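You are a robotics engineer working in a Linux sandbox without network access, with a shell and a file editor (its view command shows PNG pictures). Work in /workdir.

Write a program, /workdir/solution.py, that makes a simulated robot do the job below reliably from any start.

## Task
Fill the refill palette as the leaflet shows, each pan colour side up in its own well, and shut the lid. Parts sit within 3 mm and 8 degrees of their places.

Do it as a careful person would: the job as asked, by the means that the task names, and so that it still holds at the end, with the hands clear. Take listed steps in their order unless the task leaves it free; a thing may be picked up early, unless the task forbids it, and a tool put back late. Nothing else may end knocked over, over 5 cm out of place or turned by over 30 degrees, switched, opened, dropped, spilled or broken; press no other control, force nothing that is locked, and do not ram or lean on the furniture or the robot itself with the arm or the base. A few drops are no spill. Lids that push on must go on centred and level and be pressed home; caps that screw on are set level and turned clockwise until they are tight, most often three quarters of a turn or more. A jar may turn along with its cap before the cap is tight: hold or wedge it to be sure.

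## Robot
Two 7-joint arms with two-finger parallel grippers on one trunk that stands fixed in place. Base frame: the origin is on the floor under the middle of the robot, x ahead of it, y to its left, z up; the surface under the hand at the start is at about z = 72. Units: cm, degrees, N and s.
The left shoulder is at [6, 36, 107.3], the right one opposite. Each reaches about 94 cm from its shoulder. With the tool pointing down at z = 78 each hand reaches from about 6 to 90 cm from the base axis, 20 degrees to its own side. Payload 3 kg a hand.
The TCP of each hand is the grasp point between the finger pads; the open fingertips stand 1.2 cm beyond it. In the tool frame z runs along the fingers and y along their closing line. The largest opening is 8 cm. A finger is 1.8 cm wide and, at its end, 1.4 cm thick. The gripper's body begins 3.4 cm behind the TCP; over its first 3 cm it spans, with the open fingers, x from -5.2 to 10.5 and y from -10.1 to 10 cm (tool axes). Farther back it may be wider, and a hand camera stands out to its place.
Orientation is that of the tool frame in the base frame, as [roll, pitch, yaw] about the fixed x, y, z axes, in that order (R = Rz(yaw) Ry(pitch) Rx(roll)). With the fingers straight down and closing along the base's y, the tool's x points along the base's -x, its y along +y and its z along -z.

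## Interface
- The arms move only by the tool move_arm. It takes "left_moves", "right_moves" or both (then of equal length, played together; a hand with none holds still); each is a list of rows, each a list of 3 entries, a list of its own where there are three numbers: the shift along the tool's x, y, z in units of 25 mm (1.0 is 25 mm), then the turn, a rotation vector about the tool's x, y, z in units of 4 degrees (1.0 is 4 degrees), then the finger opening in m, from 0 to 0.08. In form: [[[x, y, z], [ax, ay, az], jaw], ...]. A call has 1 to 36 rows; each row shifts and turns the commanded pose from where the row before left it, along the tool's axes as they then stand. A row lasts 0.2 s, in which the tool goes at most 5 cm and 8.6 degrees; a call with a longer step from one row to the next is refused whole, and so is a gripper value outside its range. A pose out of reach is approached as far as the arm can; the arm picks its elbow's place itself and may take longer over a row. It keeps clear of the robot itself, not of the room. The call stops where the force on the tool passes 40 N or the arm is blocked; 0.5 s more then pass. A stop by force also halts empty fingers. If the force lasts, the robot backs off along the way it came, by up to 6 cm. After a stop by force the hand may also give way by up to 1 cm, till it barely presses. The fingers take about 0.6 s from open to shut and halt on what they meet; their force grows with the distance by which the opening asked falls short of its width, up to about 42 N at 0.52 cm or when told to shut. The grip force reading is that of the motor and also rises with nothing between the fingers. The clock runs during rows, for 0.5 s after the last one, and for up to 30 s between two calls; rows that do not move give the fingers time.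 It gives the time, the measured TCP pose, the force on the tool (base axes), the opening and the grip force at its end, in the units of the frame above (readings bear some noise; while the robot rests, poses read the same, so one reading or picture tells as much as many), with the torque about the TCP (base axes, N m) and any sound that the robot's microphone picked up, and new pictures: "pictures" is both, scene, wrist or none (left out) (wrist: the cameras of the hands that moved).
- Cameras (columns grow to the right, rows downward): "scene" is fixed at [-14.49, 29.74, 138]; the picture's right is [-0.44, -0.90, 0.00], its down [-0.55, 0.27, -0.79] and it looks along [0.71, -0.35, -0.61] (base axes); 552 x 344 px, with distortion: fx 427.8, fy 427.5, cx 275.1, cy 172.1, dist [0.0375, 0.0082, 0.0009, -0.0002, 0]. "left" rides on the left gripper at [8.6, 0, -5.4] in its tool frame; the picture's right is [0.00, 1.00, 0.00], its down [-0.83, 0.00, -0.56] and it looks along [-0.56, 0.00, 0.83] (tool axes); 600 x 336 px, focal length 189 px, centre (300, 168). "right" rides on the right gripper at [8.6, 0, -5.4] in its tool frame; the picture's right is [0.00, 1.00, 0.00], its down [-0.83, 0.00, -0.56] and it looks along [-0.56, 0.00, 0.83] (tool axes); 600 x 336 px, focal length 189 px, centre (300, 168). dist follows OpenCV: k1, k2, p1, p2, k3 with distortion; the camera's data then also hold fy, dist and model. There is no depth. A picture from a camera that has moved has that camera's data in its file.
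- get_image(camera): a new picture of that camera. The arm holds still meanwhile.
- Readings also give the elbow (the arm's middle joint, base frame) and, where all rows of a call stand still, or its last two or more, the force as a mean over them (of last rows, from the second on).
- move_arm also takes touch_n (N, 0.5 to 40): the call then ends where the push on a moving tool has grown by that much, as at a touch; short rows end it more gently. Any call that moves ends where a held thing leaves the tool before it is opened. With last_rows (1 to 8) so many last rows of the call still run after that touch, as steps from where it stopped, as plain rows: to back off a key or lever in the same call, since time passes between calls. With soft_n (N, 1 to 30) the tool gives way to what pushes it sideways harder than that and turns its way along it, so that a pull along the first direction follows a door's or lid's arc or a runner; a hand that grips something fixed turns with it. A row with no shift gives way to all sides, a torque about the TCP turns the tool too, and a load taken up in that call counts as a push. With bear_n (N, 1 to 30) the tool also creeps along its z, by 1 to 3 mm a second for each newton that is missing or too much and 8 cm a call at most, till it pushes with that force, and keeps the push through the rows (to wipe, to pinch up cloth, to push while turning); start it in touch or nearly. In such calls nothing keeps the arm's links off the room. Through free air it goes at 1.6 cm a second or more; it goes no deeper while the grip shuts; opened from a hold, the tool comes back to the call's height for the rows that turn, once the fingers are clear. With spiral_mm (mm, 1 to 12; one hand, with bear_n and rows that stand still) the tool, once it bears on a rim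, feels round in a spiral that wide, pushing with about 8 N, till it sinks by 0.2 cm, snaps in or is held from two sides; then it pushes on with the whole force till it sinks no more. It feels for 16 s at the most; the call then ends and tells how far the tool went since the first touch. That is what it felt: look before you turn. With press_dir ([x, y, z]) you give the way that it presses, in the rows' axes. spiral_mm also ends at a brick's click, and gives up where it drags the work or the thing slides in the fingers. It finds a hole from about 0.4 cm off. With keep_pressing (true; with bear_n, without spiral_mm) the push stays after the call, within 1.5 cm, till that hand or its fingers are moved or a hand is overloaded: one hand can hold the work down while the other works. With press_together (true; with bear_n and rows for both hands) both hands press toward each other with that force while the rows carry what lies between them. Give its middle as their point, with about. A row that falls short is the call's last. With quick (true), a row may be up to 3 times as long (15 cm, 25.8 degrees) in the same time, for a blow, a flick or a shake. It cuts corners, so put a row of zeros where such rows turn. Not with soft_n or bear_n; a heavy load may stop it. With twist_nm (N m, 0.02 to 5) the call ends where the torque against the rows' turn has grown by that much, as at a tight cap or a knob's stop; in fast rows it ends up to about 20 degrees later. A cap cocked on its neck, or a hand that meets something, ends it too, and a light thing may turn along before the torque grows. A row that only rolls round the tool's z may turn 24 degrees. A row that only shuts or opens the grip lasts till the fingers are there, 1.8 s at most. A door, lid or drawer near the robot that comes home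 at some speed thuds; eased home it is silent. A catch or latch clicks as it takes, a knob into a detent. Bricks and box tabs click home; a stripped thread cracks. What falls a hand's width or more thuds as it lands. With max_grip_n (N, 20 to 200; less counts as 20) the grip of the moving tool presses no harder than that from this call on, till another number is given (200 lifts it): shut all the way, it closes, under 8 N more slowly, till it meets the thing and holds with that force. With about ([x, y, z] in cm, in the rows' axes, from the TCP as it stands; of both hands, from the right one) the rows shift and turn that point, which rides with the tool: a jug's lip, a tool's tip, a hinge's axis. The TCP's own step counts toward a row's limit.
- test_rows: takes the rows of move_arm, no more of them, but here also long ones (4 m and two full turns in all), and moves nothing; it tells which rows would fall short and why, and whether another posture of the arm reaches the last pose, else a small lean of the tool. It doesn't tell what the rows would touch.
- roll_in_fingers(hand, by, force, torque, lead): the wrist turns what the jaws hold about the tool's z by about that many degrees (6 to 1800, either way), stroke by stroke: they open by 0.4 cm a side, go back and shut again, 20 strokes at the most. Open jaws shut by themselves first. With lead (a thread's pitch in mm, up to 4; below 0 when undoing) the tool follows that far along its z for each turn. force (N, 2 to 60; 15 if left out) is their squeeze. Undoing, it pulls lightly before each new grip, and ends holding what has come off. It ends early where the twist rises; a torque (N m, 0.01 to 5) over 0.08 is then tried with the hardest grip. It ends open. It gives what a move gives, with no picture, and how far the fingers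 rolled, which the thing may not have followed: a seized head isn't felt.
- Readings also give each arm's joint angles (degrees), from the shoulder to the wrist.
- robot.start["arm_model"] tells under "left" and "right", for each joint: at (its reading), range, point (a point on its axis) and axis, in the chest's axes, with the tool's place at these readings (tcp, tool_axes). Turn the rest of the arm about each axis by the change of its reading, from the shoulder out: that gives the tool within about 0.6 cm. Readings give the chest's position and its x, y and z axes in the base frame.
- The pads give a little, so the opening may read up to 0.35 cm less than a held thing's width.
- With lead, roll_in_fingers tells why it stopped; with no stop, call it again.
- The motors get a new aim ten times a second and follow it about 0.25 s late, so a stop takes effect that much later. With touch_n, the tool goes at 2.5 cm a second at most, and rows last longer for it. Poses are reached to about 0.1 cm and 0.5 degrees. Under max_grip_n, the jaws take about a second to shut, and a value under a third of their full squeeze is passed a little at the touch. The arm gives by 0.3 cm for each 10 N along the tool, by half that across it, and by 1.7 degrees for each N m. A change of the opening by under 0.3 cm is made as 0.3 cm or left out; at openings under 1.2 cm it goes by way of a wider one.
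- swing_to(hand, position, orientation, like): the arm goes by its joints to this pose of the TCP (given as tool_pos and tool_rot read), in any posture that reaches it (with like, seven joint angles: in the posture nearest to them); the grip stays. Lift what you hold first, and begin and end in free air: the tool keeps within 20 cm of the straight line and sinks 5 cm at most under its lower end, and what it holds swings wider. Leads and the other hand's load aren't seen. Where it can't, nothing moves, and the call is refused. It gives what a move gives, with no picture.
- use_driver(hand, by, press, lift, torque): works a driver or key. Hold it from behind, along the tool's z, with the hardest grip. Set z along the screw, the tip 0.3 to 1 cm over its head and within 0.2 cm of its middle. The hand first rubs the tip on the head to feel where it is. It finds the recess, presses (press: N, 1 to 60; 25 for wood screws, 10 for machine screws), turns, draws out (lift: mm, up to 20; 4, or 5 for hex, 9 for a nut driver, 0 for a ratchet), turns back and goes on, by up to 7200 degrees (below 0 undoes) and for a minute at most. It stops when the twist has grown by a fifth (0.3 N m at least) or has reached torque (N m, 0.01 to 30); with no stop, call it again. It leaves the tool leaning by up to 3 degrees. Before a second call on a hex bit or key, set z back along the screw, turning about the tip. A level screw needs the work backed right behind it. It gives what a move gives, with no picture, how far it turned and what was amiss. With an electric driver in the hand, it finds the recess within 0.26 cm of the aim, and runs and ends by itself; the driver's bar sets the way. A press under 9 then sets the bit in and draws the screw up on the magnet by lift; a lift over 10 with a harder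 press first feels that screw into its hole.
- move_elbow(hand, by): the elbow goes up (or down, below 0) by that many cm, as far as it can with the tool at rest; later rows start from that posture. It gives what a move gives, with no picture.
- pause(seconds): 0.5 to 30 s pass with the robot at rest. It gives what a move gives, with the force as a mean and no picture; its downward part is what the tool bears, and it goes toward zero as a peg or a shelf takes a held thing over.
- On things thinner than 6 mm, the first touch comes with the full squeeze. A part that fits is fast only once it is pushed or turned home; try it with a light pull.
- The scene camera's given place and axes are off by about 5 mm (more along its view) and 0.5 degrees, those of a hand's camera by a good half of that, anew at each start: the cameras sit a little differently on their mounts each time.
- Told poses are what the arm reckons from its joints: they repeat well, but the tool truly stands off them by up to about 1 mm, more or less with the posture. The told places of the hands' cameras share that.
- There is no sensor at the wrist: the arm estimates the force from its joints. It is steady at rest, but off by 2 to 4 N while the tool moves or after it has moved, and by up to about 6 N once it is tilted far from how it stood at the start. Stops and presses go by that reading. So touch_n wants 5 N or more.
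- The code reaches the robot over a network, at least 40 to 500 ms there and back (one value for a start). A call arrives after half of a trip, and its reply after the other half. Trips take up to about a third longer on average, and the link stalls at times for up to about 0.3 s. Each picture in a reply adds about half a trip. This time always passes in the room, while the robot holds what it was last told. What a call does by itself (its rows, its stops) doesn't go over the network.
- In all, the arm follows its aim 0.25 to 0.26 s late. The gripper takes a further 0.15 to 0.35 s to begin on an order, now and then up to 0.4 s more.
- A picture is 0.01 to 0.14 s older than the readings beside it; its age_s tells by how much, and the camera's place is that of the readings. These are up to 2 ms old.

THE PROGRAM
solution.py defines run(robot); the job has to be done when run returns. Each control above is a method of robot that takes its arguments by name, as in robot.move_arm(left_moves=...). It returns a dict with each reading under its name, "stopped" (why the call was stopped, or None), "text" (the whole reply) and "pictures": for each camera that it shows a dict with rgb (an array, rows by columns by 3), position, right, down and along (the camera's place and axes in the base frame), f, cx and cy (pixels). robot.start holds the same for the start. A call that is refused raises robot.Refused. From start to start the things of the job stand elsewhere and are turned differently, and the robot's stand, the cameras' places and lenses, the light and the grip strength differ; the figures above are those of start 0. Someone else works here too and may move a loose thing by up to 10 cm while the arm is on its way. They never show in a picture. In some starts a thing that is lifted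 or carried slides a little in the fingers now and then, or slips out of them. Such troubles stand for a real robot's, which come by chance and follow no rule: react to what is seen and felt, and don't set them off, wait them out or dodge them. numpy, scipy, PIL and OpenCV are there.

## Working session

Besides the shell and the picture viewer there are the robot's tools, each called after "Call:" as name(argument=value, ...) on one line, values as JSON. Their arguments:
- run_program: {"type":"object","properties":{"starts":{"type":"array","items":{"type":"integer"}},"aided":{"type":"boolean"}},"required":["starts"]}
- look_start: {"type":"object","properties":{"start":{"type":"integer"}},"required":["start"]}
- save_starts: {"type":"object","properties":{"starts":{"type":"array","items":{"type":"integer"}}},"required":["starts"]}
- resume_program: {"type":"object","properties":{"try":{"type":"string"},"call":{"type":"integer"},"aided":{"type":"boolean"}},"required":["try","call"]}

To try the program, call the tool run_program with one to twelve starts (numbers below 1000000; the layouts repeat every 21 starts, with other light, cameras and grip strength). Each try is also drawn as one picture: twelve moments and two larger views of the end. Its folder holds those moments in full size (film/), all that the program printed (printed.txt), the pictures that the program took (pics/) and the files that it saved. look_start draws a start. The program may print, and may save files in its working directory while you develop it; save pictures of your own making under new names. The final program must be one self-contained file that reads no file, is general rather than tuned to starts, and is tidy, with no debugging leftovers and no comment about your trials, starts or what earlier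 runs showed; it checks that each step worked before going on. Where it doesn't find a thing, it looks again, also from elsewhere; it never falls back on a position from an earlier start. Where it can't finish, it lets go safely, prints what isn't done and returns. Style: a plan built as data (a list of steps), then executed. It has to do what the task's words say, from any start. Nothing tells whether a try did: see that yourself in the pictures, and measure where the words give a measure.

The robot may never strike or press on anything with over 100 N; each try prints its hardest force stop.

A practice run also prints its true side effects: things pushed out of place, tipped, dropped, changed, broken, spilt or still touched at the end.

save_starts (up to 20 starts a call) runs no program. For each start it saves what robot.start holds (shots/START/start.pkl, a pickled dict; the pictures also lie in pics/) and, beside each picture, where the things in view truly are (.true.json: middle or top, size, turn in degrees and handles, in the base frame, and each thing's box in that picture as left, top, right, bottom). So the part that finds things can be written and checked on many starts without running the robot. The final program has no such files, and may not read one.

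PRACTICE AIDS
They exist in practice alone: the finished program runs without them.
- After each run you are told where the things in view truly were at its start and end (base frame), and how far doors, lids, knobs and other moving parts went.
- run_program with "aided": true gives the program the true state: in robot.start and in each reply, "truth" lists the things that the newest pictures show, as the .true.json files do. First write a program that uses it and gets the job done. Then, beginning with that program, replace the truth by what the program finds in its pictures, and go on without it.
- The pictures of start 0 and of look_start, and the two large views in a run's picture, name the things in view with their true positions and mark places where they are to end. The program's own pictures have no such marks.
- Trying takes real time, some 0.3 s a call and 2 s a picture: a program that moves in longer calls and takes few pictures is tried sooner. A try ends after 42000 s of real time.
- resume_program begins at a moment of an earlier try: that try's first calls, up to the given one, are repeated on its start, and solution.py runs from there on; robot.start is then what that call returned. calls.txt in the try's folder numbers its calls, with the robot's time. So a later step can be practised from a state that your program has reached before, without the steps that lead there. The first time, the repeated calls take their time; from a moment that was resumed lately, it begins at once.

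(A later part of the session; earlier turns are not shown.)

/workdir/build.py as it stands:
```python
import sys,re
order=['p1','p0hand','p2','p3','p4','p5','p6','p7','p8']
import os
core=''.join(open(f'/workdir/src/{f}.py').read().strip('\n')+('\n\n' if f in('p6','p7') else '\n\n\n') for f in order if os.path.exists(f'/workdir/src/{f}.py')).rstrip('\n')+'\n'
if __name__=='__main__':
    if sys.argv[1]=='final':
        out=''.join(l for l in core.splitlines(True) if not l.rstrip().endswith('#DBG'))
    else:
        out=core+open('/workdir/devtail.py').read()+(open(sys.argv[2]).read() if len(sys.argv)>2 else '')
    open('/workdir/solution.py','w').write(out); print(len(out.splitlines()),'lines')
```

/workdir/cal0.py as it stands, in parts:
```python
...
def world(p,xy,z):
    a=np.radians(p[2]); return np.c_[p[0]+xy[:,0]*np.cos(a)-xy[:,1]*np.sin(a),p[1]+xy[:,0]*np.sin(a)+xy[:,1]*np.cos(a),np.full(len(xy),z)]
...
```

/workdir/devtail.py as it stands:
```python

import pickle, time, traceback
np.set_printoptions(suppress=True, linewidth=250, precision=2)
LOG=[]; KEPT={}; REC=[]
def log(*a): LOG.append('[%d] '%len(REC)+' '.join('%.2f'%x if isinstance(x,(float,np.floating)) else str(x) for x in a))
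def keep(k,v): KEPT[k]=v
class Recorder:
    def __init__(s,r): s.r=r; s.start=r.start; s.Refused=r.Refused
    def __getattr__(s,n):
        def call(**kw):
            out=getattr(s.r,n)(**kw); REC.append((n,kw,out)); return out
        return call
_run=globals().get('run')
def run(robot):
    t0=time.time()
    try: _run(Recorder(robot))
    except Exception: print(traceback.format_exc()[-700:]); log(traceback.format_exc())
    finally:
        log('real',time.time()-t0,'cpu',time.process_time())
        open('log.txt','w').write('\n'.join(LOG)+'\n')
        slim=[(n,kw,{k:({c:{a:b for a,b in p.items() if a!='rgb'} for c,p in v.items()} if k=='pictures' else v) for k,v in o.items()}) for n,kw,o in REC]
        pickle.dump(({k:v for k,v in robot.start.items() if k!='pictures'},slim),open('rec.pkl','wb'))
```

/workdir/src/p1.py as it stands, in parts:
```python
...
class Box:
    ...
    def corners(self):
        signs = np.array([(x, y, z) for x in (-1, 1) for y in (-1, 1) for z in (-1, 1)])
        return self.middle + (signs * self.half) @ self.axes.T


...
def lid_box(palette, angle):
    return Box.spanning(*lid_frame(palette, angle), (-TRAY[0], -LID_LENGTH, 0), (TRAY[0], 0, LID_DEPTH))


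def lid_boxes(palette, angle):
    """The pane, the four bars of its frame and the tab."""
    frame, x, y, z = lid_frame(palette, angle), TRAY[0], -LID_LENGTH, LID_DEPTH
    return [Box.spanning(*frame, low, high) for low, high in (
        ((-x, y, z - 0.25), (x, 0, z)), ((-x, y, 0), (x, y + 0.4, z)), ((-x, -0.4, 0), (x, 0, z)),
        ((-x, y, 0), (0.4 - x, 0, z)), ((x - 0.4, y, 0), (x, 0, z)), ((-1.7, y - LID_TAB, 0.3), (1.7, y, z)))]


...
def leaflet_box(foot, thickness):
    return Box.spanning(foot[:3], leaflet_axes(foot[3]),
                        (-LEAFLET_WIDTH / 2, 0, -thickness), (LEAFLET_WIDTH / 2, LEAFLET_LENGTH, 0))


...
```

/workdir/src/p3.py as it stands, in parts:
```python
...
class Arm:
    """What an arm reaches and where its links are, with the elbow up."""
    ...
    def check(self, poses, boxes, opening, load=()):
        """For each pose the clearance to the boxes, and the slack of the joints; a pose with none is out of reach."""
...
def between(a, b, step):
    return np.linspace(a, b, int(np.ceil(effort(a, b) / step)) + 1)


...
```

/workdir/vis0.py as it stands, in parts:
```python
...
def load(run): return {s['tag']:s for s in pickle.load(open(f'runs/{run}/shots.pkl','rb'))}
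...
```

```bash
cd /workdir && cat src/p6.py src/p7.py; ls runs/009_start5 runs/009_start8 runs/002_start5 runs/002_start5/* shots/0 shots/0/* v pics| head -100
```

```text
# --------------------------------------------------------------------- the job

# Where the left hand takes its first pictures, above everything on the table.
SURVEY = np.array([(38, 20, 102, 180, 20), (38, -4, 102, 180, 20), (56, -4, 102, 160, 20), (58, 16, 102, 100, 15),
                   (72, 26, 102, 10, 32), (82, 6, 102, -15, 32), (76, -12, 102, -30, 32)], float)
WORK_MIDDLE, WORK_HALF = np.array([58.0, 8.0]), np.array([38.0, 44.0])
LEVEL = np.eye(3)
ORIGIN = np.zeros(3)
ARM_MOUNT = Box.spanning(ORIGIN, LEVEL, (-10, -55, 60), (19, 55, 74.5))
UNSEEN = Box.spanning(ORIGIN, LEVEL, (20, -80, TABLE), (130, 80, 98.5))


class Job:
    def __init__(self, robot):
        self.robot = robot
        self.hands = [Hand("left", robot), Hand("right", robot)]
        self.active = self.hands[0]
        self.palette = self.lid = self.light = self.leaflet = None
        self.clutter = []
        self.loose = {}      # well -> spot of its part
        self.seated = set()
        self.safe_places = []   # places that are known to be on the table

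    # ------------------------------------------------------------ moving about

    def part_box(self, well, spot):
        return Box.standing(spot, well.shape.half)

    def well_spot(self, well, palette=None):
        """Where the top of a seated part is."""
        palette = self.palette if palette is None else palette
        return spot_in(palette, well.place, palette[2] + well.shape.height)

    def tray_boxes(self):
        return [Box.standing(at_height(self.palette, FLOOR + 1.0 if self.seated else DECK), TRAY)]

    def obstacles(self, hand, but=None, lid=None, tray=True):
        """All that a hand has to keep clear of, `but` one well's part."""
        other = -hand.side
        boxes = [ARM_MOUNT, Box.spanning(ORIGIN, LEVEL, (0, other * 35 - 12, 112), (42, other * 35 + 12, 150))]
        if self.lid is None:
            return boxes + [UNSEEN]
        boxes += self.clutter + [self.part_box(well, spot) for well, spot in self.loose.items() if well is not but]
        if lid is not False:
            boxes += lid_boxes(self.palette, self.lid if lid is None else lid)
        return boxes + self.upright() + (self.tray_boxes() if tray else [])

    def go(self, hand, pose, opening=None, but=None):
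        if hand is not self.active:
            self.active.travel(self.active.rest, self.obstacles(self.active), 8.0)
            self.active = hand
        hand.travel(pose, self.obstacles(hand, but), opening)

    def raise_hands(self):
        for hand in sorted(self.hands, key=lambda hand: hand.pose[0]):
            hand.expect_free(hand.straight(np.r_[hand.pose[:2], max(hand.pose[2], 110), hand.pose[3:]], 3.0))
            hand.travel(hand.rest, [UNSEEN], 8.0)

    # ----------------------------------------------------------------- looking

    def vantages(self, hand, target, distances, tilts=(0, 15, 30)):
        """Free poses from which a hand's camera sees the target past the lid, the nearest first."""
        headings = np.arange(-120, 420, 15)
        poses = np.vstack([looking(target, headings, tilt, distance) for distance in distances for tilt in tilts])
        room, slack = hand.check(poses, self.obstacles(hand), 8.0)
        cameras = poses[:, :3] + tool_axes(poses) @ CAMERA
        sight = lid_box(self.palette, self.lid).distance(np.linspace(target[:3], cameras, 40)[3:]).min(0)
        return poses[(room > 2.2) & (slack > 5) & (sight > 1.0) & (poses[:, 2] > TABLE + 5)]

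    def calibrate_hand(self, hand, views=()):
        """Find how a hand's camera sits, from near views of the palette at headings far apart."""
        views = list(views)
        poses = self.vantages(hand, self.palette, (16, 19, 23, 28), (0, 15))
        if len(poses):
            low, high = poses[:, 3].min(), poses[:, 3].max()
            spare = max(high - low - 200, 0) / 2
            wanted = sorted(np.linspace(low + spare, high - spare, 4), reverse=hand.pose[3] > (low + high) / 2)
            for heading in wanted:
                self.go(hand, poses[np.argmin(np.abs(poses[:, 3] - heading) / 3 + poses[:, 2])], 8.0)
                views.append(hand.look())
        result = calibrate(views, self.palette, hand.mount, self.seated)
        log('calibrate', hand.name, result)  #DBG
        if result is None:
            raise Trouble("the palette's chips do not show")
        self.palette, hand.mount = result
        hand.calibrated = True
        return views

    def upright(self):
        """The leaflet, as a list of boxes."""
        return [] if self.leaflet is None else [leaflet_box(self.leaflet, 20.0)]

    def sight_parts(self, views, middle, half, shapes=(SQUARE, ROUND, STICK)):
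        """Finds on the table; what only shows through the lid's pane counts for less."""
        finds = []
        for lid, discount in (([lid_box(self.palette, self.lid)], 0), (lid_boxes(self.palette, self.lid)[1:], 0.15)):
            clear = [view.without(self.upright() + lid) for view in views]
            finds += [replace(find, score=find.score - discount)
                      for find in search_parts(clear, middle, half, self.light, TABLE, shapes)]
        solid = self.upright() + self.tray_boxes() + [ARM_MOUNT]
        return [find for find in finds if min(box.distance(find.spot[:3]) for box in solid) > 0.4]

    def take_stock(self, views):
        """Work out from these views where the lid, the leaflet, the loose parts and other things stand."""
        self.lid = find_lid(views, self.palette)
        if self.lid is None:
            raise Trouble("the lid is not to be seen")
        self.light = tray_light(views, self.palette)
        self.leaflet = find_leaflet([view.without(lid_boxes(self.palette, self.lid)[1:]) for view in views],
                                    self.light, self.palette)
        found = assign_parts(self.sight_parts(views, WORK_MIDDLE, WORK_HALF),
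                             [well for well in WELLS if well not in self.seated])
        self.loose = {well: find.spot for well, find in found.items()}
        flat = self.tray_boxes() + [self.part_box(well, spot) for well, spot in self.loose.items()]
        known = flat + self.upright() + [lid_box(self.palette, self.lid)]
        self.clutter = find_clutter([view.without(known) for view in views], self.light, flat)
        self.safe_places += [spot[:2] for spot in self.loose.values()]
        log('found', self.palette, self.lid, self.leaflet, len(self.clutter), {w.name[:3]: (f.spot.round(1).tolist(), round(f.score, 2), round(f.mismatch(w.colour), 2)) for w, f in found.items()})  #DBG

    def survey(self):
        """Find the palette, its lid, the parts and what else stands on the table."""
        hand = self.hands[0]
        views = []
        for pose in SURVEY:
            self.go(hand, pose, 8.0)
            views.append(hand.look())
        palette, fit = spot_palette(views, WORK_MIDDLE, WORK_HALF - 12, range(0, 360, 3), self.seated)
        log('survey', palette, fit)  #DBG
        if fit < 0.5:
            raise Trouble("the palette is not to be seen")
        self.palette = spot_palette(views, palette, (1, 1), palette[3] + np.arange(-2, 2.1, 0.5), self.seated)[0]
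        self.take_stock(views)
        for spot in sorted(self.loose.values(), key=lambda spot: -apart(spot, hand.shoulder)):
            if apart(spot, hand.shoulder) > 70 and all(apart(spot, view.position) > 17 for view in views):
                outward = unit(spot[:2] - hand.shoulder[:2])
                self.go(hand, np.r_[hand.shoulder[:2] + 86 * outward, 102, bearing(outward), 32])
                views.append(hand.look())
        if not hand.calibrated:
            views = self.calibrate_hand(hand, views)
        keep('survey', views)  #DBG
        self.take_stock(views)

    # ---------------------------------------------------------- choosing moves

    def picks(self, well, spot, hand, grip, skew=0.0, lid=None):
        """The poses at which a hand can take a part from a spot, and their costs."""
        poses = grip.poses(spot, headings_on(well.shape.period, spot[3] + skew))
        costs = grasp_costs(hand, poses, self.obstacles(hand, well, lid), opening_for(well.shape, skew))
        return poses[np.isfinite(costs)], costs[np.isfinite(costs)]

    def seatings(self, well, lid=None):
        """The ways to set a part into its well; the fingers come down on the sides where its neighbours leave room."""
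        spot, moves = self.well_spot(well), []
        headings = headings_on(180, spot[3] + (0 if well.shape is STICK else 90))
        for hand in self.hands:
            for rank, grip in enumerate(SEATING_GRIPS):
                poses = grip.poses(spot, headings)
                costs = grasp_costs(hand, poses, self.obstacles(hand, well, lid, tray=False), opening_for(well.shape))
                moves += [Move(cost + 0.8 * rank + 4 * (hand is not self.active), hand, grip, 0.0, None, pose)
                          for pose, cost in zip(poses, costs) if np.isfinite(cost)]
        return sorted(moves, key=lambda move: move.cost)

    def direct_move(self, well, spot, seatings, lid=None):
        """The best way to take a part from a spot straight to its well; None if there is none."""
        best = None
        for seating in seatings:
            if best is not None and seating.cost + 2.4 > best.cost:
                break
            for pose, cost in zip(*self.picks(well, spot, seating.hand, seating.grip, lid=lid)):
                cost += seating.cost + abs(pose[3] - seating.target[3]) / 60
                if best is None or cost < best.cost:
                    best = replace(seating, cost=cost, source=pose)
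        return best

    def fetchings(self, well, lid=None):
        """The ways to take a part from where it lies, whatever the hand's lean, the best first."""
        skews = {SQUARE: (0, -8, 8, 45), ROUND: (0,), STICK: (0, -12, 12)}[well.shape]
        return sorted((Move(cost + abs(grip.tilt) / 12 + abs(skew) ** 0.5 / 2, hand, grip, skew, pose, None)
                       for hand in self.hands for grip in FETCH_GRIPS for skew in skews
                       for pose, cost in zip(*self.picks(well, self.loose[well], hand, grip, skew, lid))),
                      key=lambda move: move.cost)

    def free_places(self, well):
        """Places on the table with room for a part and the fingers, the nearest to that part first."""
        corners = to_world(self.palette, TRAY * [(1, 1), (1, -1), (-1, 1), (-1, -1)])[:, :2]
        sides = ConvexHull(np.vstack([self.safe_places, corners])).equations
        places = grid(WORK_HALF, 2.0).reshape(-1, 2) + WORK_MIDDLE
        places = places[(places @ sides[:, :2].T + sides[:, 2]).max(1) < -1.0]
        places = np.c_[places, np.full(len(places), TABLE + well.shape.height)]
        room = np.min([box.distance(places) for box in self.obstacles(self.active, well)], 0)
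        places = places[room > max(well.shape.half[0] + 1.0, 3.6)]
        return places[np.argsort(np.linalg.norm(places - self.loose[well][:3], axis=1))]

    def staging_move(self, well, lid):
        """The best way to move an awkward part to a place from which it can go into its well."""
        seatings, places, best = self.seatings(well, lid), self.free_places(well), None
        for fetching in self.fetchings(well)[:4]:
            hand, grip = fetching.hand, fetching.grip
            turns = np.array([0, -20, 20, -40, 40, -70, 70])
            poses = grip.poses(places[:, None], fetching.source[3] + turns).reshape(-1, 5)
            costs = grasp_costs(hand, poses, self.obstacles(hand, well), opening_for(well.shape, fetching.skew))
            costs += fetching.cost + effort(fetching.source, poses) / 6 + apart_all(poses, self.palette) / 8
            for k in np.argsort(costs)[:240:6]:
                if not costs[k] + 5 < (np.inf if best is None else best.cost):
                    break
                spot = np.r_[places[k // len(turns)], poses[k, 3] - (45 if fetching.skew == 45 else 0)]
                onward = self.direct_move(well, spot, seatings, lid)
                if onward and (best is None or costs[k] + onward.cost - seatings[0].cost + 2.6 < best.cost):
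                    best = replace(fetching, cost=costs[k] + onward.cost - seatings[0].cost + 2.6, target=poses[k])
        return best

    # ---------------------------------------------------------- handling parts

    def sight_part(self, view, well, half):
        """A part's spot, if this view shows it within `half` of where it was."""
        others = [spot for other, spot in self.loose.items() if other is not well]
        finds = [find for find in self.sight_parts([view], self.loose[well], (half, half), (well.shape,))
                 if all(apart(find.spot, spot) > 2.5 for spot in others)]
        find = assign_parts(finds, [well]).get(well)
        log('sight', well.name, find and (find.spot, round(find.score, 2), round(find.mismatch(well.colour), 2), find.colour))  #DBG
        return None if find is None else find.spot

    def find_again(self, well):
        """Look for a part that is not where it was: first from above that place, then everywhere."""
        hand = self.active
        poses = self.vantages(hand, self.loose[well], (20, 25))
        if len(poses):
            self.go(hand, poses[effort(hand.pose, poses).argmin()], 8.0)
            spot = self.sight_part(hand.look(), well, 14)
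            if spot is not None:
                self.loose[well] = spot
                return
        self.survey()

    def take(self, well, move):
        """Look at a part from close by, grip it and lift it. Returns its spot relative to the hand."""
        hand, shape, expected = move.hand, well.shape, self.loose[well]
        opening = opening_for(shape, move.skew)
        self.go(hand, raised(move.source), opening)
        view = hand.look()
        spot = self.sight_part(view, well, 2.5)
        spot = None if spot is None else fit_part(view, shape, spot)
        if spot is None:
            self.find_again(well)
            raise Trouble("it was not where it had been")
        self.loose[well] = spot
        pose = move.grip.poses(spot, move.source[3] + wrap(spot[3] - expected[3], shape.period))
        if apart(spot, expected) > 1.2 or np.isinf(grasp_costs(hand, pose[None], self.obstacles(hand, well), opening)):
            raise Trouble("it lay otherwise than it had seemed")
        hand.expect_free(hand.straight(raised(pose, 1.0)))
        hand.settle(raised(pose, 1.0), 0.12)
        if hand.straight(pose, 0.3, touch_n=8):
            hand.straight(raised(pose))
            self.survey()
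            raise Trouble("the fingers met something")
        hand.set_jaws(0.0)
        width = 2 * shape.half[1] * (1.38 if move.skew == 45 else 1)
        if abs(hand.width - width + 0.08) > 0.3:
            hand.set_jaws(opening)
            hand.straight(raised(pose))
            raise Trouble("the fingers did not get it squarely")
        held = hand.from_world(spot) * [1, 0, 1, 0] - [0, 0, 0, 45 if move.skew == 45 else 0]
        log('held', hand.from_world(spot), hand.pose - pose)  #DBG
        if move.grip.bite == BITE:
            seen = fit_part(hand.look(1.2), shape, hand.to_world(held), 0.2)
            held = held if seen is None else hand.from_world(seen)
            log('held2', held)  #DBG
        hand.load = move.grip.load(shape)
        hand.expect_free(hand.straight(raised(pose)))
        return held

    def let_go(self, hand, opening):
        hand.load = ()
        hand.set_jaws(opening)
        hand.straight(raised(hand.pose))

    def stage(self, well, move):
        """Move a part to a handier place on the table."""
        hand = move.hand
        held = self.take(well, move)
        self.go(hand, raised(move.target), but=well)
        hand.expect_free(hand.straight(raised(move.target, 0.6)))
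        hand.straight(raised(move.target, -0.1), 0.2, touch_n=6)
        self.loose[well] = at_height(hand.to_world(held), TABLE + well.shape.height)
        self.let_go(hand, opening_for(well.shape, move.skew))

    def seat(self, well, move):
        """Take a part to its well and set it in."""
        hand, shape = move.hand, well.shape
        held = self.take(well, move)
        self.go(hand, raised(move.target), but=well)
        view = hand.look(1.2)
        seen = fit_part(view, shape, hand.to_world(held), 0.6)
        if seen is not None:
            log('held3', hand.from_world(seen), hand.from_world(seen) - held)  #DBG
            held = hand.from_world(seen)
        part = hand.to_world(held)
        cover = Box.spanning(part[:3], turned("z", part[3]), (*-np.array(shape.half), -shape.height), (*shape.half, 0))
        palette = fit_palette(view.without([cover]), self.palette, [w for w in WELLS if w not in self.seated], well)
        if palette is None:
            raise Trouble("the palette is not where it was")
        self.palette = at_height(palette, FLOOR)
        top = self.well_spot(well, palette)
        pose = np.r_[0, 0, 0, hand.pose[3] + wrap(top[3] - part[3], shape.period), hand.pose[4]]
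        pose[:3] = top[:3] - tool_axes(pose) @ held[:3]
        for x, y in ((0, 0), (0.12, 0), (-0.12, 0), (0, 0.12), (0, -0.12), (0.24, 0), (-0.24, 0)):
            aim = pose + np.r_[turned("z", pose[3]) @ (x, y, 0), 0, 0]
            hand.expect_free(hand.straight(raised(aim, 0.8)))
            hand.settle(raised(aim, 0.8), 0.08)
            hand.straight(raised(aim, -0.25), 0.2, touch_n=6)
            log('down', hand.pose - aim, (x, y))  #DBG
            if hand.pose[2] < aim[2] + 0.2:
                break
            hand.straight(raised(hand.pose, 0.4))
        else:
            raise Trouble("it does not go into its well")
        self.let_go(hand, 2 * shape.half[1] + 0.3 + 0.5 * (shape is STICK))
        del self.loose[well]
        self.seated.add(well)
        seen = fit_part(hand.look(), shape, top)
        log('seated', well.name, seen is not None and (to_local(top, seen), seen[3] - top[3]))  #DBG

    def fill(self, well):
        """Bring one part into its well, by way of another place if need be."""
        if well not in self.loose:
            self.survey()
            raise Trouble("it was not to be seen")
        for _ in range(2):
            move = self.direct_move(well, self.loose[well], self.seatings(well))
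            direct = move is not None
            if not direct:
                if not self.fetchings(well):
                    self.clear_behind_lid()
                    continue
                move = self.staging_move(well, self.lid)
            if move is None:
                break
            log('MOVE', well.name, direct, move.hand.name, move.grip, move.skew, move.source, move.target, move.cost)  #DBG
            if not move.hand.calibrated:
                self.calibrate_hand(move.hand)
            if direct:
                return self.seat(well, move)
            self.stage(well, move)
        raise Trouble("no hand can get at it")

shots/0/start.pkl

pics:

runs/002_start5:
pics

runs/002_start5/pics:
000_scene.png

runs/009_start5:
calls.txt
film.png
log.txt
printed.txt
rec.pkl
solution.py

runs/009_start8:
calls.txt
film.png
log.txt
printed.txt
rec.pkl
solution.py

shots/0:
pics
start.pkl

shots/0/pics:
000_left.json
000_left.png
000_left.true.json
000_right.json
000_right.png
000_right.true.json
000_scene.json
000_scene.png
000_scene.true.json

v:
a.png
b.png
b0.png
b7.png
cal.pkl
cal1.pkl
e_a.png
e_b.png
e_c.png
e_d.png
e_e.png
e_f.png
e_g.png
e_h.png
e_i.png
e_j.png
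e_k.png
e_l.png
e_m.png
m0.png
m1.png
m18.png
m9.png
o.png
od.png
oe.png
out.txt
s0_left.png
s0_right.png
s0_scene.png
s10_left.png
s10_right.png
s10_scene.png
s11_left.png
s11_right.png
s11_scene.png
s12_left.png
s12_right.png
s12_scene.png
s13_left.png
s13_right.png
s13_scene.png
s14_left.png
s14_right.png
s14_scene.png
s15_left.png
s15_right.png
s15_scene.png
s16_left.png
s16_right.png
s16_scene.png
s17_left.png
s17_right.png
s17_scene.png
s18_left.png
s18_right.png
s18_scene.png
s19_left.png
```

```bash
cd /workdir && cut -c1-220 runs/009_start5/log.txt | head -70; echo ======; cut -c1-220 runs/009_start8/log.txt | head -40
```

```text
[1] play right 4 [ 52.44 -29.13 110.   180.     0.  ] err [-0.04  0.    0.    0.    0.  ] 8.01 [-1.9, -0.6, 0.8] None t 1.50 [3.7, -14.7, 4.4, 130.4, 1.3, 64.2, 7.4] twist -0.99
[1] way [[34.0, -35.0, 114.0, 180.0, 0.0]]
[2] play right 6 [ 34.04 -34.98 114.   180.    -0.1 ] err [ 0.04  0.02  0.    0.   -0.1 ] 8.01 [0.0, -0.6, 2.9] None t 3.50 [2.1, -52.4, 0.0, 152.2, 0.0, 80.1, 2.1] twist 0.06
[3] play left 3 [ 61.31  17.18 109.96 180.1   -0.  ] err [-0.04  0.06 -0.04  0.    0.  ] 8.01 [0.5, 0.2, -1.9] None t 4.90 [11.8, 5.1, 7.2, 107.9, -0.7, 67.0, 19.4] twist 0.49
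[3] way [[34.0, 35.0, 114.0, 180.0, 0.0]]
[4] play left 9 [ 34.02  34.95 114.   180.1   -0.1 ] err [ 0.02 -0.05  0.    0.1  -0.1 ] 8.01 [1.8, 0.6, -1.3] None t 7.50 [5.6, -52.5, -2.6, 152.3, -2.0, 80.1, 4.5] twist 2.29
[4] way [[38.0, 20.0, 102.0, 180.0, 20.0]]
[5] play left 7 [ 37.91  19.97 101.93 179.73  20.1 ] err [-0.09 -0.03 -0.07 -0.27  0.1 ] 8.01 [1.0, 1.5, -1.0] None t 9.70 [13.7, -18.6, 8.7, 144.0, 10.5, 73.6, 16.6] twist -2.33
[6] way [[38.0, -4.0, 102.0, 180.0, 20.0]]
[7] play left 8 [ 38.09  -3.99 101.94 180.23  20.1 ] err [ 0.09  0.01 -0.06  0.23  0.1 ] 8.01 [0.5, 1.9, -0.7] None t 12.50 [24.4, 5.5, 22.5, 118.5, 13.1, 70.9, 41.4] twist 1.55
[8] way [[56.0, -4.0, 102.0, 160.0, 20.0]]
[9] play left 7 [ 56.04  -3.97 102.   160.03  20.1 ] err [0.04 0.03 0.   0.03 0.1 ] 8.01 [0.6, 0.6, -0.4] None t 15.20 [23.2, 32.9, 18.4, 78.5, -3.1, 89.0, 21.1] twist 5.22
[10] way [[58.0, 16.0, 102.0, 100.0, 15.0]]
[11] play left 10 [ 58.05  16.03 101.97  99.75  14.7 ] err [ 0.05  0.03 -0.03 -0.25 -0.3 ] 8.01 [0.9, -0.3, -1.6] None t 18.40 [6.8, 9.6, 18.7, 113.4, -16.5, 66.9, -47.1] twist 2.10
[12] way [[72.0, 26.0, 102.0, 10.0, 32.0]]
[13] play left 16 [ 71.93  26.06 102.04  10.05  32.  ] err [-0.07  0.06  0.04  0.05  0.  ] 8.01 [-0.7, 0.8, -2.3] None t 22.70 [-8.9, 14.2, 17.3, 118.3, -38.0, 21.2, -130.7] twist 4.17
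[14] way [[82.0, 6.0, 102.0, -15.0, 32.0]]
[15] play left 9 [ 82.12   5.97 101.87 -14.94  31.9 ] err [ 0.12 -0.03 -0.13  0.06 -0.1 ] 8.01 [-1.2, 0.3, -1.7] None t 25.80 [1.2, 42.0, 27.1, 79.8, -36.2, 33.2, -152.3] twist 15.01
[16] way [[76.0, -12.0, 102.0, -30.0, 32.0]]
[17] play left 8 [ 76.01 -12.02 102.09 -29.66  31.8 ] err [ 0.01 -0.02  0.09  0.34 -0.2 ] 8.01 [0.3, 0.3, -0.7] None t 28.70 [14.4, 49.8, 31.1, 67.8, -37.8, 38.6, -156.5] twist 15.45
[18] survey [ 56.    -7.75  72.65 189.  ] 0.85
[18] found [ 56.    -7.75  72.65 189.5 ] 111.36 [  53.    -31.25   72.   -183.63] 43 {'whi': ([76.6, -10.3, 73.0, 30.0], 0.59, 0.06), 'yel': ([71.8, 5.9, 73.0, 70.0], 0.39, 0.19), 'ora': ([63.4, 9.2, 73.0, 60.0], 0.33, 0
[18] way [[56.7, -33.4, 102.0, -53.9, 32.0]]
[19] play left 17 [ 56.52 -33.34 102.02 -54.23  32.3 ] err [-0.17  0.11  0.02 -0.35  0.3 ] 8.01 [-0.5, 0.4, -1.3] None t 47.70 [31.3, 53.7, 36.9, 64.2, -41.1, 40.0, -162.2] twist 17.97
[20] way [[54.3, -8.2, 81.7, 15.0, 0.0]]
[21] play left 45 [ 54.34 -14.95  88.56  -0.74   6.8 ] err [  0.    -6.75   6.86 -15.74   6.8 ] 8.01 [1.8, -1.5, 3.0] stopped in row 36 (left hand): the force on the tool passed its limit at 44 N (the readings are from a
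[21] Traceback (most recent call last):
  File "solution.py", line 1308, in run
    try: _run(Recorder(robot))
         ~~~~^^^^^^^^^^^^^^^^^
  File "solution.py", line 1316, in _run
    job=Job(robot); job.raise_hands(); job.survey(); job.calibrate_hand(job.hands[1])
                                       ~~~~~~~~~~^^
  File "solution.py", line 1087, in survey
    views = self.calibrate_hand(hand, views)
  File "solution.py", line 1027, in calibrate_hand
    self.go(hand, poses[np.argmin(np.abs(poses[:, 3] - heading) / 3 + poses[:, 2])], 8.0)
    ~~~~~~~^^^^^^^^^^^^^^^^^^^^^^^^^^^^^^^^^^^^^^^^^^^^^^^^^^^^^^^^^^^^^^^^^^^^^^^^^^^^^^
  File "solution.py", line 1000, in go
    hand.travel(pose, self.obstacles(hand, but), opening)
    ~~~~~~~~~~~^^^^^^^^^^^^^^^^^^^^^^^^^^^^^^^^^^^^^^^^^^
  File "solution.py", line 913, in travel
    self.expect_free(self.play(np.array(poses)))
    ~~~~~~~~~~~~~~~~^^^^^^^^^^^^^^^^^^^^^^^^^^^^
  File "solution.py", line 883, in expect_free
    raise Trouble(f"the {self.name} hand was stopped: {stopped}")
<run_path>.Trouble: the left hand was stopped: stopped in row 36 (left hand): the force on the tool passed its limit at 44 N (the readings are from after the stop); the commanded pose is now the measured one

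[21] real 84.16 cpu 15.25
======
[1] play right 3 [ 51.56 -22.21 109.98 180.1   -0.  ] err [-0.02 -0.04 -0.02  0.   -0.1 ] 8.00 [0.5, -0.2, 0.7] None t 1.40 [11.4, -13.6, 5.1, 129.3, 1.3, 64.3, 15.7] twist -1.05
[1] way [[34.0, -35.0, 114.0, 180.0, 0.0]]
[2] play right 7 [ 33.95 -34.95 114.   180.1    0.  ] err [-0.05  0.05  0.    0.1   0.  ] 8.00 [1.2, 0.0, 1.5] None t 3.70 [6.5, -52.6, -3.2, 152.3, -2.5, 80.3, 4.9] twist 2.91
[3] play left 2 [ 52.22  20.33 110.04 179.9   -0.  ] err [-0.03  0.02  0.04  0.   -0.1 ] 8.00 [0.5, 0.9, 0.1] None t 5.10 [13.6, -11.5, 4.9, 127.1, 1.1, 64.4, 17.8] twist -0.82
[3] way [[34.0, 35.0, 114.0, 180.0, 0.0]]
[4] play left 7 [ 34.02  34.99 113.97 179.9   -0.  ] err [ 0.02 -0.01 -0.03 -0.1  -0.  ] 8.00 [0.8, 1.5, 0.2] None t 7.40 [7.7, -52.5, -4.2, 152.2, -3.3, 80.3, 5.6] twist 3.66
[4] way [[38.0, 20.0, 102.0, 180.0, 20.0]]
[5] play left 7 [ 38.02  20.01 101.94 180.07  20.1 ] err [ 0.02  0.01 -0.06  0.07  0.1 ] 8.00 [0.4, 1.1, -0.3] None t 9.80 [16.0, -18.3, 6.5, 143.8, 9.7, 73.5, 17.6] twist -1.64
[6] way [[38.0, -4.0, 102.0, 180.0, 20.0]]
[7] play left 8 [ 38.03  -4.03 102.04 180.07  20.1 ] err [ 0.03 -0.03  0.04  0.07  0.1 ] 8.00 [0.5, 0.8, 0.4] None t 13.00 [26.7, 5.2, 20.2, 118.6, 13.4, 71.0, 41.1] twist 1.37
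[8] way [[56.0, -4.0, 102.0, 160.0, 20.0]]
[9] play left 7 [ 56.06  -3.98 102.09 159.87  20.2 ] err [ 0.06  0.02  0.09 -0.13  0.2 ] 8.00 [0.6, 1.0, -0.8] None t 16.00 [24.6, 32.6, 16.4, 78.4, -1.8, 89.1, 20.1] twist 4.59
[10] way [[58.0, 16.0, 102.0, 100.0, 15.0]]
[11] play left 10 [ 57.91  16.04 102.03 100.17  14.9 ] err [-0.09  0.04  0.03  0.17 -0.1 ] 8.00 [0.7, 0.0, 0.5] None t 19.60 [9.3, 9.2, 16.2, 113.7, -16.2, 66.8, -46.6] twist 1.91
[12] way [[72.0, 26.0, 102.0, 10.0, 32.0]]
[13] play left 16 [ 72.05  25.98 101.99  10.11  31.9 ] err [ 0.05 -0.02 -0.01  0.11 -0.1 ] 8.00 [0.7, 0.9, -0.5] None t 24.40 [-6.6, 14.3, 15.0, 118.0, -37.3, 21.3, -131.1] twist 3.69
[14] way [[82.0, 6.0, 102.0, -15.0, 32.0]]
[15] play left 9 [ 81.95   5.88 101.98 -15.16  31.8 ] err [-0.05 -0.12 -0.02 -0.16 -0.2 ] 8.00 [0.2, 2.8, 0.0] None t 27.80 [2.0, 41.3, 25.9, 80.3, -34.1, 32.7, -153.4] twist 14.74
[16] way [[76.0, -12.0, 102.0, -30.0, 32.0]]
[17] play left 7 [ 76.02 -11.97 101.98 -30.1   32.2 ] err [ 0.02  0.03 -0.02 -0.1   0.2 ] 8.00 [0.5, 1.2, -0.6] None t 31.00 [15.0, 49.3, 29.7, 68.4, -36.6, 37.5, -157.3] twist 15.13
[18] survey [ 58.    -6.25  72.65 180.  ] 0.75
[18] Traceback (most recent call last):
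  File "solution.py", line 1308, in run
    try: _run(Recorder(robot))
         ~~~~^^^^^^^^^^^^^^^^^
  File "solution.py", line 1316, in _run
    job=Job(robot); job.raise_hands(); job.survey(); job.calibrate_hand(job.hands[1])
                                       ~~~~~~~~~~^^
  File "solution.py", line 1080, in survey
    self.take_stock(views)
    ~~~~~~~~~~~~~~~^^^^^^^
  File "solution.py", line 1055, in take_stock
    raise Trouble("the lid is not to be seen")
<run_path>.Trouble: the lid is not to be seen

[18] real 26.99 cpu 4.59
```

```bash
cd /workdir && ls -la runs/006_start5 runs/006_start8 runs/009_start5 runs/003_start1 runs/005_start1; cat vis0.py; nproc; free -g; python - <<'E'
import pickle,numpy as np
W=pickle.load(open('v/world.pkl','rb'))
for k in range(20):
    w=W[k]
    print(k, {a:(np.round(b,1).tolist() if a!='parts' and b is not None else '') for a,b in w.items()} if isinstance(w,dict) else [np.round(x,1).tolist() for x in w[:3]])
E
```

```text
runs/003_start1:
total 9120
drwxr-xr-x  2 agent agent    4096 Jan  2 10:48 .
drwxr-xr-x 38 agent agent    4096 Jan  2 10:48 ..
-rw-r--r--  1 agent agent     484 Jan  1  1970 calls.txt
-rw-r--r--  1 agent agent 1363236 Jan  1  1970 film.png
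-rw-r--r--  1 agent agent    2693 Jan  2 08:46 printed.txt
-rw-r--r--  1 agent agent 7954123 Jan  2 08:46 shots.pkl
-rw-r--r--  1 agent agent    2915 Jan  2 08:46 solution.py

runs/005_start1:
total 9392
drwxr-xr-x  2 agent agent    4096 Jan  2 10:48 .
drwxr-xr-x 38 agent agent    4096 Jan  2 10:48 ..
-rw-r--r--  1 agent agent     891 Jan  1  1970 calls.txt
-rw-r--r--  1 agent agent 1637051 Jan  1  1970 film.png
-rw-r--r--  1 agent agent    5372 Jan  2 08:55 printed.txt
-rw-r--r--  1 agent agent 7953296 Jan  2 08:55 shots.pkl
-rw-r--r--  1 agent agent    3837 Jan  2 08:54 solution.py

runs/006_start5:
total 8648
drwxr-xr-x  2 agent agent    4096 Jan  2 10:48 .
drwxr-xr-x 38 agent agent    4096 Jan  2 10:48 ..
-rw-r--r--  1 agent agent     529 Jan  1  1970 calls.txt
-rw-r--r--  1 agent agent 1487219 Jan  1  1970 film.png
-rw-r--r--  1 agent agent    2556 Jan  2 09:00 printed.txt
-rw-r--r--  1 agent agent 7341506 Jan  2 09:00 shots.pkl
-rw-r--r--  1 agent agent    3244 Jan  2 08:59 solution.py

runs/006_start8:
total 8752
drwxr-xr-x  2 agent agent    4096 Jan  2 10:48 .
drwxr-xr-x 38 agent agent    4096 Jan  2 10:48 ..
-rw-r--r--  1 agent agent     531 Jan  1  1970 calls.txt
-rw-r--r--  1 agent agent 1594405 Jan  1  1970 film.png
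-rw-r--r--  1 agent agent    2514 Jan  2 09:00 printed.txt
-rw-r--r--  1 agent agent 7341464 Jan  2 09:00 shots.pkl
-rw-r--r--  1 agent agent    3244 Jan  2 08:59 solution.py

runs/009_start5:
total 1560
drwxr-xr-x  2 agent agent    4096 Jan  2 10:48 .
drwxr-xr-x 38 agent agent    4096 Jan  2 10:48 ..
-rw-r--r--  1 agent agent     393 Jan  1  1970 calls.txt
-rw-r--r--  1 agent agent 1455743 Jan  1  1970 film.png
-rw-r--r--  1 agent agent    5136 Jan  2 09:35 log.txt
-rw-r--r--  1 agent agent     701 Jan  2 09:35 printed.txt
-rw-r--r--  1 agent agent   41999 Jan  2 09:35 rec.pkl
-rw-r--r--  1 agent agent   65710 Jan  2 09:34 solution.py
import numpy as np, cv2, pickle
def proj(c,P):
    P=np.asarray(P,float); d=P-c['position']; z=d@c['along']; x=d@c['right']/z; y=d@c['down']/z
    if 'dist' in c:
        k1,k2,p1,p2,k3=c['dist']; r2=x*x+y*y; g=1+k1*r2+k2*r2*r2+k3*r2**3
        x,y=x*g+2*p1*x*y+p2*(r2+2*x*x), y*g+p1*(r2+2*y*y)+2*p2*x*y
    return np.stack([c['cx']+c['f']*x,c['cy']+c.get('fy',c['f'])*y],-1),z
def ortho(c,ctr,yaw,z,w,h,res,off=-0.5):
    u=(np.arange(int(w/res))+.5)*res-w/2; v=h/2-(np.arange(int(h/res))+.5)*res
    U,V=np.meshgrid(u,v); a=np.radians(yaw)
    P=np.stack([ctr[0]+U*np.cos(a)-V*np.sin(a),ctr[1]+U*np.sin(a)+V*np.cos(a),np.full_like(U,z)],-1)
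    uv,zz=proj(c,P); uv=uv+off; uv[zz<1]=-99
    return cv2.remap(c['rgb'],uv[...,0].astype('f4'),uv[...,1].astype('f4'),cv2.INTER_CUBIC)
def ray(c,u,v):
    d=c['along']+c['right']*(u-c['cx'])/c['f']+c['down']*(v-c['cy'])/c['f']; return d/np.linalg.norm(d)
def tri(obs):
    A=np.zeros((3,3));b=np.zeros(3)
    for c,u,v in obs:
        d=ray(c,u,v);M=np.eye(3)-np.outer(d,d);A+=M;b+=M@c['position']
    X=np.linalg.solve(A,b); return X,[np.round(proj(c,X)[0]-(u,v),1) for c,u,v in obs]
def load(run): return {s['tag']:s for s in pickle.load(open(f'runs/{run}/shots.pkl','rb'))}
def mont(S,tags,n,k,box=(0,0,600,336)):
    ims=[cv2.resize(S[t]['rgb'][box[1]:box[3],box[0]:box[2],::-1],None,fx=k,fy=k,interpolation=cv2.INTER_CUBIC) for t in tags]
    while len(ims)%n: ims.append(ims[0]*0)
    return np.vstack([np.hstack(ims[i:i+n]) for i in range(0,len(ims),n)])
def survey(k):
    import os
    for r in ('006','007'):
        if os.path.exists(f'runs/{r}_start{k}/shots.pkl'): return load(f'{r}_start{k}')
2
               total        used        free      shared  buff/cache   available
Mem:               3           0           3           0           0           3
Swap:              0           0           0
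0 [[53.1, -4.4, 72.6, 106.1], 112.0, [46.1, -25.9, 72.0, -175.4]]
1 [[53.9, 0.7, 72.6, 176.6], 111.5, [50.6, -25.5, 72.0, -169.8]]
2 [[50.0, -7.8, 72.6, 179.7], 111.9, [44.8, -30.6, 72.0, -169.4]]
3 [[56.4, 3.7, 72.6, -109.8], 111.9, [57.9, -30.0, 72.0, -184.5]]
4 [[47.2, -12.6, 72.6, -85.2], 111.9, [57.4, -32.8, 72.0, -186.3]]
5 [[55.9, -7.8, 72.6, -170.1], 111.7, [53.4, -31.3, 72.0, -182.6]]
6 [[50.6, -10.9, 72.6, 33.4], 111.9, [45.8, -27.2, 72.0, -177.0]]
7 [[58.3, 14.5, 72.6, -40.1], 112.1, [84.0, -4.0, 72.0, -131.4]]
8 [[57.8, -6.0, 72.6, 179.9], 111.8, [50.1, -32.0, 72.0, -183.5]]
9 [[51.6, 2.0, 72.6, 176.1], 112.2, [53.9, -26.5, 72.0, -192.0]]
10 [[53.1, -10.8, 72.6, 80.7], 111.9, [60.1, -29.5, 72.0, -185.1]]
11 [[50.5, 1.2, 72.6, -180.0], 112.1, [47.7, -23.0, 72.0, -187.1]]
12 [[49.6, -2.7, 72.6, -170.0], 112.3, [45.3, -21.7, 72.0, -179.5]]
13 [[51.7, -6.6, 72.6, -178.2], 112.0, [60.4, -27.3, 72.0, -175.5]]
14 [[62.9, 6.4, 72.6, -130.3], 112.1, [91.4, -2.3, 72.0, -150.9]]
15 [[47.0, -2.1, 72.6, -169.8], 111.7, [54.5, -24.8, 72.0, -175.1]]
16 [[47.7, -2.7, 72.6, 177.9], 112.2, [49.0, -25.2, 72.0, -184.0]]
17 [[48.7, -0.4, 72.6, -174.5], 111.9, [52.9, -27.1, 72.0, -174.0]]
18 [[53.3, -8.5, 72.6, 176.7], 112.1, [49.1, -25.5, 72.0, -168.4]]
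19 [[57.0, -0.9, 72.6, 77.2], 111.8, [58.8, -31.7, 72.0, -190.5]]
```

View /workdir/runs/009_start5/film.png

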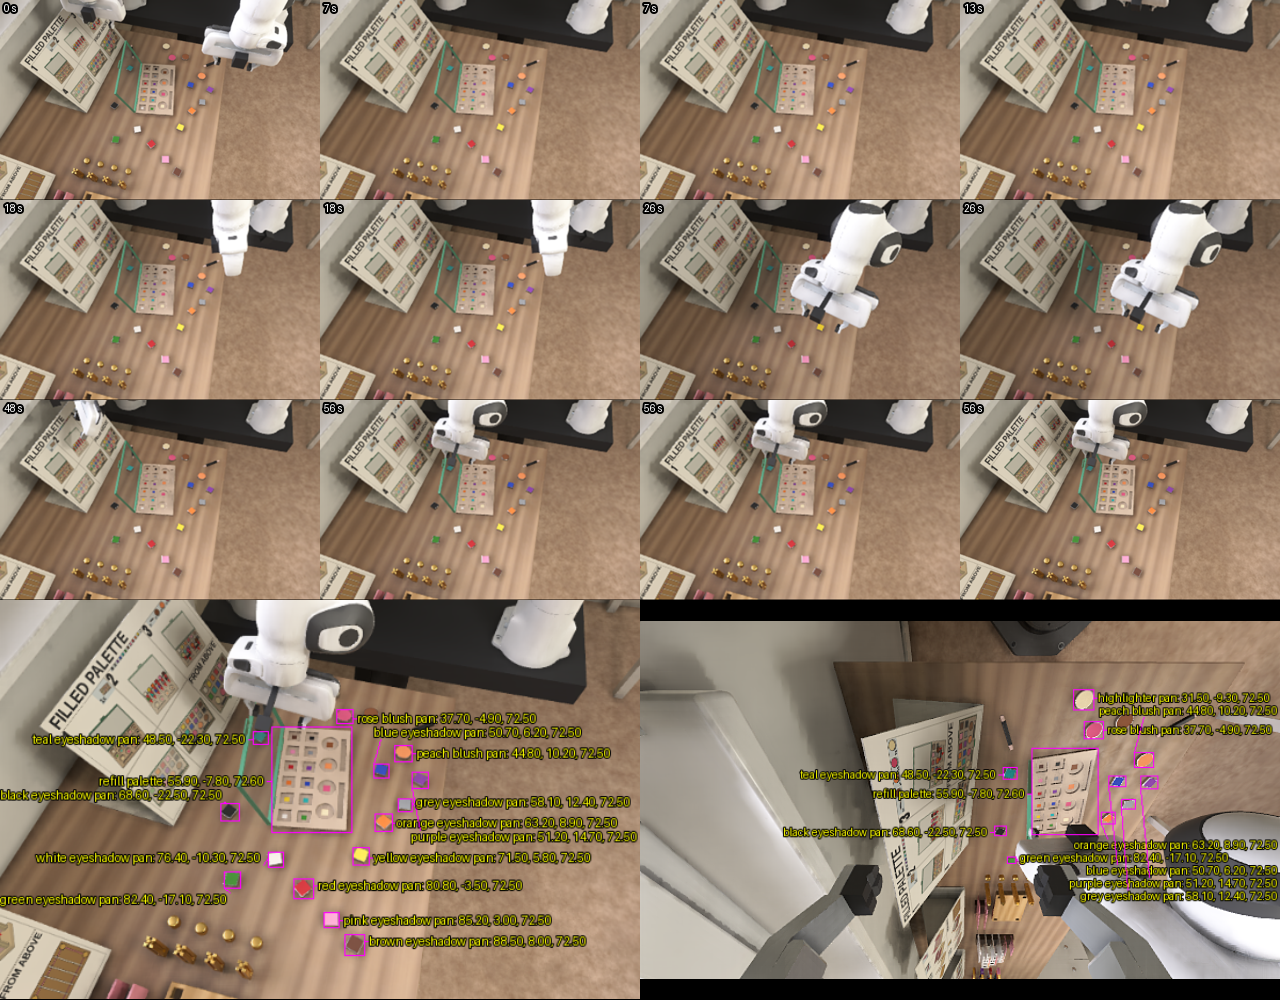

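```bash
cd /workdir && python - <<'E'
import json,glob
seen={}
for f in glob.glob('shots/*/pics/*.true.json'):
    d=json.load(open(f))
    for t in (d if isinstance(d,list) else d.get('things',d.get('truth',[]))):
        n=t.get('name') or t.get('thing')
        seen.setdefault(n,t)
for n,t in seen.items():
    if 'eyeshadow' in n and 'white' not in n: continue
    print({k:v for k,v in t.items() if k!='box'})
E
python - <<'E'
from dev0 import *
st,calls=pickle.load(open('runs/009_start5/rec.pkl','rb'))
a=Arm('left',st); p=np.array([[56.52,-33.34,102.02,-54.23,32.3]])
print(a.check(p,[],8), a.shoulder,a.upper,a.lower,a.stem,a.offset,a.roll_range)
print(calls[20][2]['text'][:900])
print(st['arm_model']['left']['range'], st.keys())
E
```

```text
{'name': 'refill palette', 'centre': [56.3, 3.7, 72.6], 'size': [25.6, 15.2, 1.2], 'yaw': -110.0, 'tilt': 0, 'foot_top_z': [72.0, 73.1]}
{'name': 'white eyeshadow pan', 'centre': [57.3, -21.5, 72.5], 'size': [2.6, 2.6, 1.0], 'yaw': -50.0, 'tilt': 0, 'foot_top_z': [72.0, 73.0]}
{'name': 'highlighter pan', 'centre': [29.0, -16.4, 72.5], 'size': [3.6, 3.6, 1.0], 'yaw': -15.0, 'tilt': 0, 'foot_top_z': [72.0, 73.0]}
{'name': 'rose blush pan', 'centre': [30.8, 0.1, 72.5], 'size': [3.6, 3.6, 1.0], 'yaw': 22.0, 'tilt': 0, 'foot_top_z': [72.0, 73.0]}
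{'name': 'peach blush pan', 'centre': [40.4, 8.8, 72.5], 'size': [3.6, 3.6, 1.0], 'yaw': -54.0, 'tilt': 0, 'foot_top_z': [72.0, 73.0]}
(array([5.]), array([16.04])) [  5.99  36.02 107.31] 32.663675543331 39.28177694555071 20.704382 8.797233123600005 [-209.0, 119.0]
time_s: 56.3
left_tool_pos: [54.34, -14.95, 88.56]
left_tool_rot: [174.6, -6.8, -0.1]
left_wrist_force: [1.8, -1.5, 3.0]
left_wrist_torque: [-0.46, 0.11, -0.18]
left_width: 8.01
left_grasp_force: 0.2
left_joint angles: [21.5, 39.5, 28.8, 97.3, -28.8, 41.4, -116.4]
left_elbow: [28.4, 22.9, 127.1]
right_tool_pos: [34.04, -34.97, 113.96]
right_tool_rot: [-180.0, 0.0, -180.0]
right_wrist_force: [-0.5, -1.6, 1.8]
right_wrist_torque: [0.12, -0.12, -0.07]
right_width: 8.01
right_grasp_force: 0.1
right_joint angles: [2.1, -52.3, 0.0, 152.2, 0.0, 80.1, 2.1]
right_elbow: [-14.0, -36.7, 133.13]
left joints allow a turn about the tool's z of: [100.0, -280.0]
chest position: [-0.02, 0.03, 107.31]
chest axes: [[1.0, 0.0, 0.0001], [0.0, 1.0, -0.0001], [-0.0001, 0.0001, 1.0]]
stops so far: 1, the hardest at 44 N
stopped in row 36 (left hand): the force on the tool passed its limit at 44 N (the readings 
[[-164.0, 164.0], [-99.0, 99.0], [-164.0, 164.0], [6.0, 174.0], [-164.0, 164.0], [-33.0, 179.0], [-209.0, 119.0]] dict_keys(['stopped', 'text', 'time_s', 'left_tool_pos', 'left_tool_rot', 'left_wrist_force', 'left_wrist_torque', 'left_width', 'left_grasp_force', 'left_joint angles', 'left_elbow', 'right_tool_pos', 'right_tool_rot', 'right_wrist_force', 'right_wrist_torque', 'right_width', 'right_grasp_force', 'right_joint angles', 'right_elbow', 'chest position', 'chest axes', 'arm_model'])
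```

```bash
cd /workdir && python - <<'E'
from dev0 import *
st,calls=pickle.load(open('runs/009_start5/rec.pkl','rb'))
a=Arm('left',st); s=np.array([56.52,-33.34,102.02,-54.23,32.3]); g=np.array([54.3,-8.2,81.7,15,0])
pal=np.array([56,-7.75,72.65,189.5])
P=between(s,g,2.5)
for name,b in (('lid',lid_boxes(pal,111.36)),('leaf',[leaflet_box(np.array([53,-31.25,72,-183.63]),20)])):
    print(name,a.check(P,b,8)[0])
print(P[:,1],P[:,2])
print(lid_box(pal,111.36).corners())
for n,kw,o in calls[18:21]: print(n,[len(v) for v in kw.values() if isinstance(v,list)],o.get('left_tool_pos'))
E
cut -c1-900 runs/009_start5/log.txt | grep -n "found\|way" | tail -3
```

```text
lid [5.   5.   5.   5.   5.   5.   5.   5.   5.   5.   4.6  3.18 1.82 0.59 0.21 1.37 1.52 0.23 0.36 1.23 2.46]
leaf [5. 5. 5. 5. 5. 5. 5. 5. 5. 5. 5. 5. 5. 5. 5. 5. 5. 5. 5. 5. 5.]
[-33.34 -32.08 -30.83 -29.57 -28.31 -27.06 -25.8  -24.54 -23.28 -22.03 -20.77 -19.51 -18.26 -17.   -15.74 -14.49 -13.23 -11.97 -10.71  -9.46  -8.2 ] [102.02 101.    99.99  98.97  97.96  96.94  95.92  94.91  93.89  92.88  91.86  90.84  89.83  88.81  87.8   86.78  85.76  84.75  83.73  82.72  81.7 ]
[[ 70.79 -18.59  87.31]
 [ 70.93 -19.42  86.98]
 [ 69.88 -13.13  73.15]
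 [ 70.02 -13.96  72.82]
 [ 45.54 -22.82  87.31]
 [ 45.68 -23.65  86.98]
 [ 44.63 -17.36  73.15]
 [ 44.77 -18.19  72.82]]
move_arm [17] [56.52, -33.34, 102.02]
get_image [] None
move_arm [36] [54.34, -14.95, 88.56]
22:[18] found [ 56.    -7.75  72.65 189.5 ] 111.36 [  53.    -31.25   72.   -183.63] 43 {'whi': ([76.6, -10.3, 73.0, 30.0], 0.59, 0.06), 'yel': ([71.8, 5.9, 73.0, 70.0], 0.39, 0.19), 'ora': ([63.4, 9.2, 73.0, 60.0], 0.33, 0.13), 'red': ([81.0, -3.7, 73.0, 60.0], 0.44, 0.05), 'pin': ([85.4, 3.0, 73.0, 10.0], 0.53, 0.12), 'bro': ([35.7, 1.2, 73.0, 0.0], 0.49, 0.08), 'gre': ([58.3, 12.5, 73.0, 0.0], 0.51, 0.09), 'tea': ([48.6, -22.3, 73.0, 70.0], 0.27, 0.15), 'blu': ([50.8, 6.5, 73.0, 0.0], 0.42, 0.09), 'pur': ([51.2, 15.0, 73.0, 70.0], 0.44, 0.09), 'bla': ([68.8, -22.6, 73.0, 70.0], 0.42, 0.07), 'fir': ([38.7, -24.1, 72.9, 25.0], 0.51, 0.1), 'sec': ([36.6, 13.7, 72.9, 130.0], 0.58, 0.02), 'hig': ([31.6, -9.1, 73.0, 0.0], 0.69, 0.09), 'ros': ([37.8, -4.8, 73.0, 0.0], 0.54, 0.06), 'pea': ([45.0, 10.4, 73.0, 0.0], 0.58, 0.12)}
23:[18] way [[56.7, -33.4, 102.0, -53.9, 32.0]]
25:[20] way [[54.3, -8.2, 81.7, 15.0, 0.0]]
```

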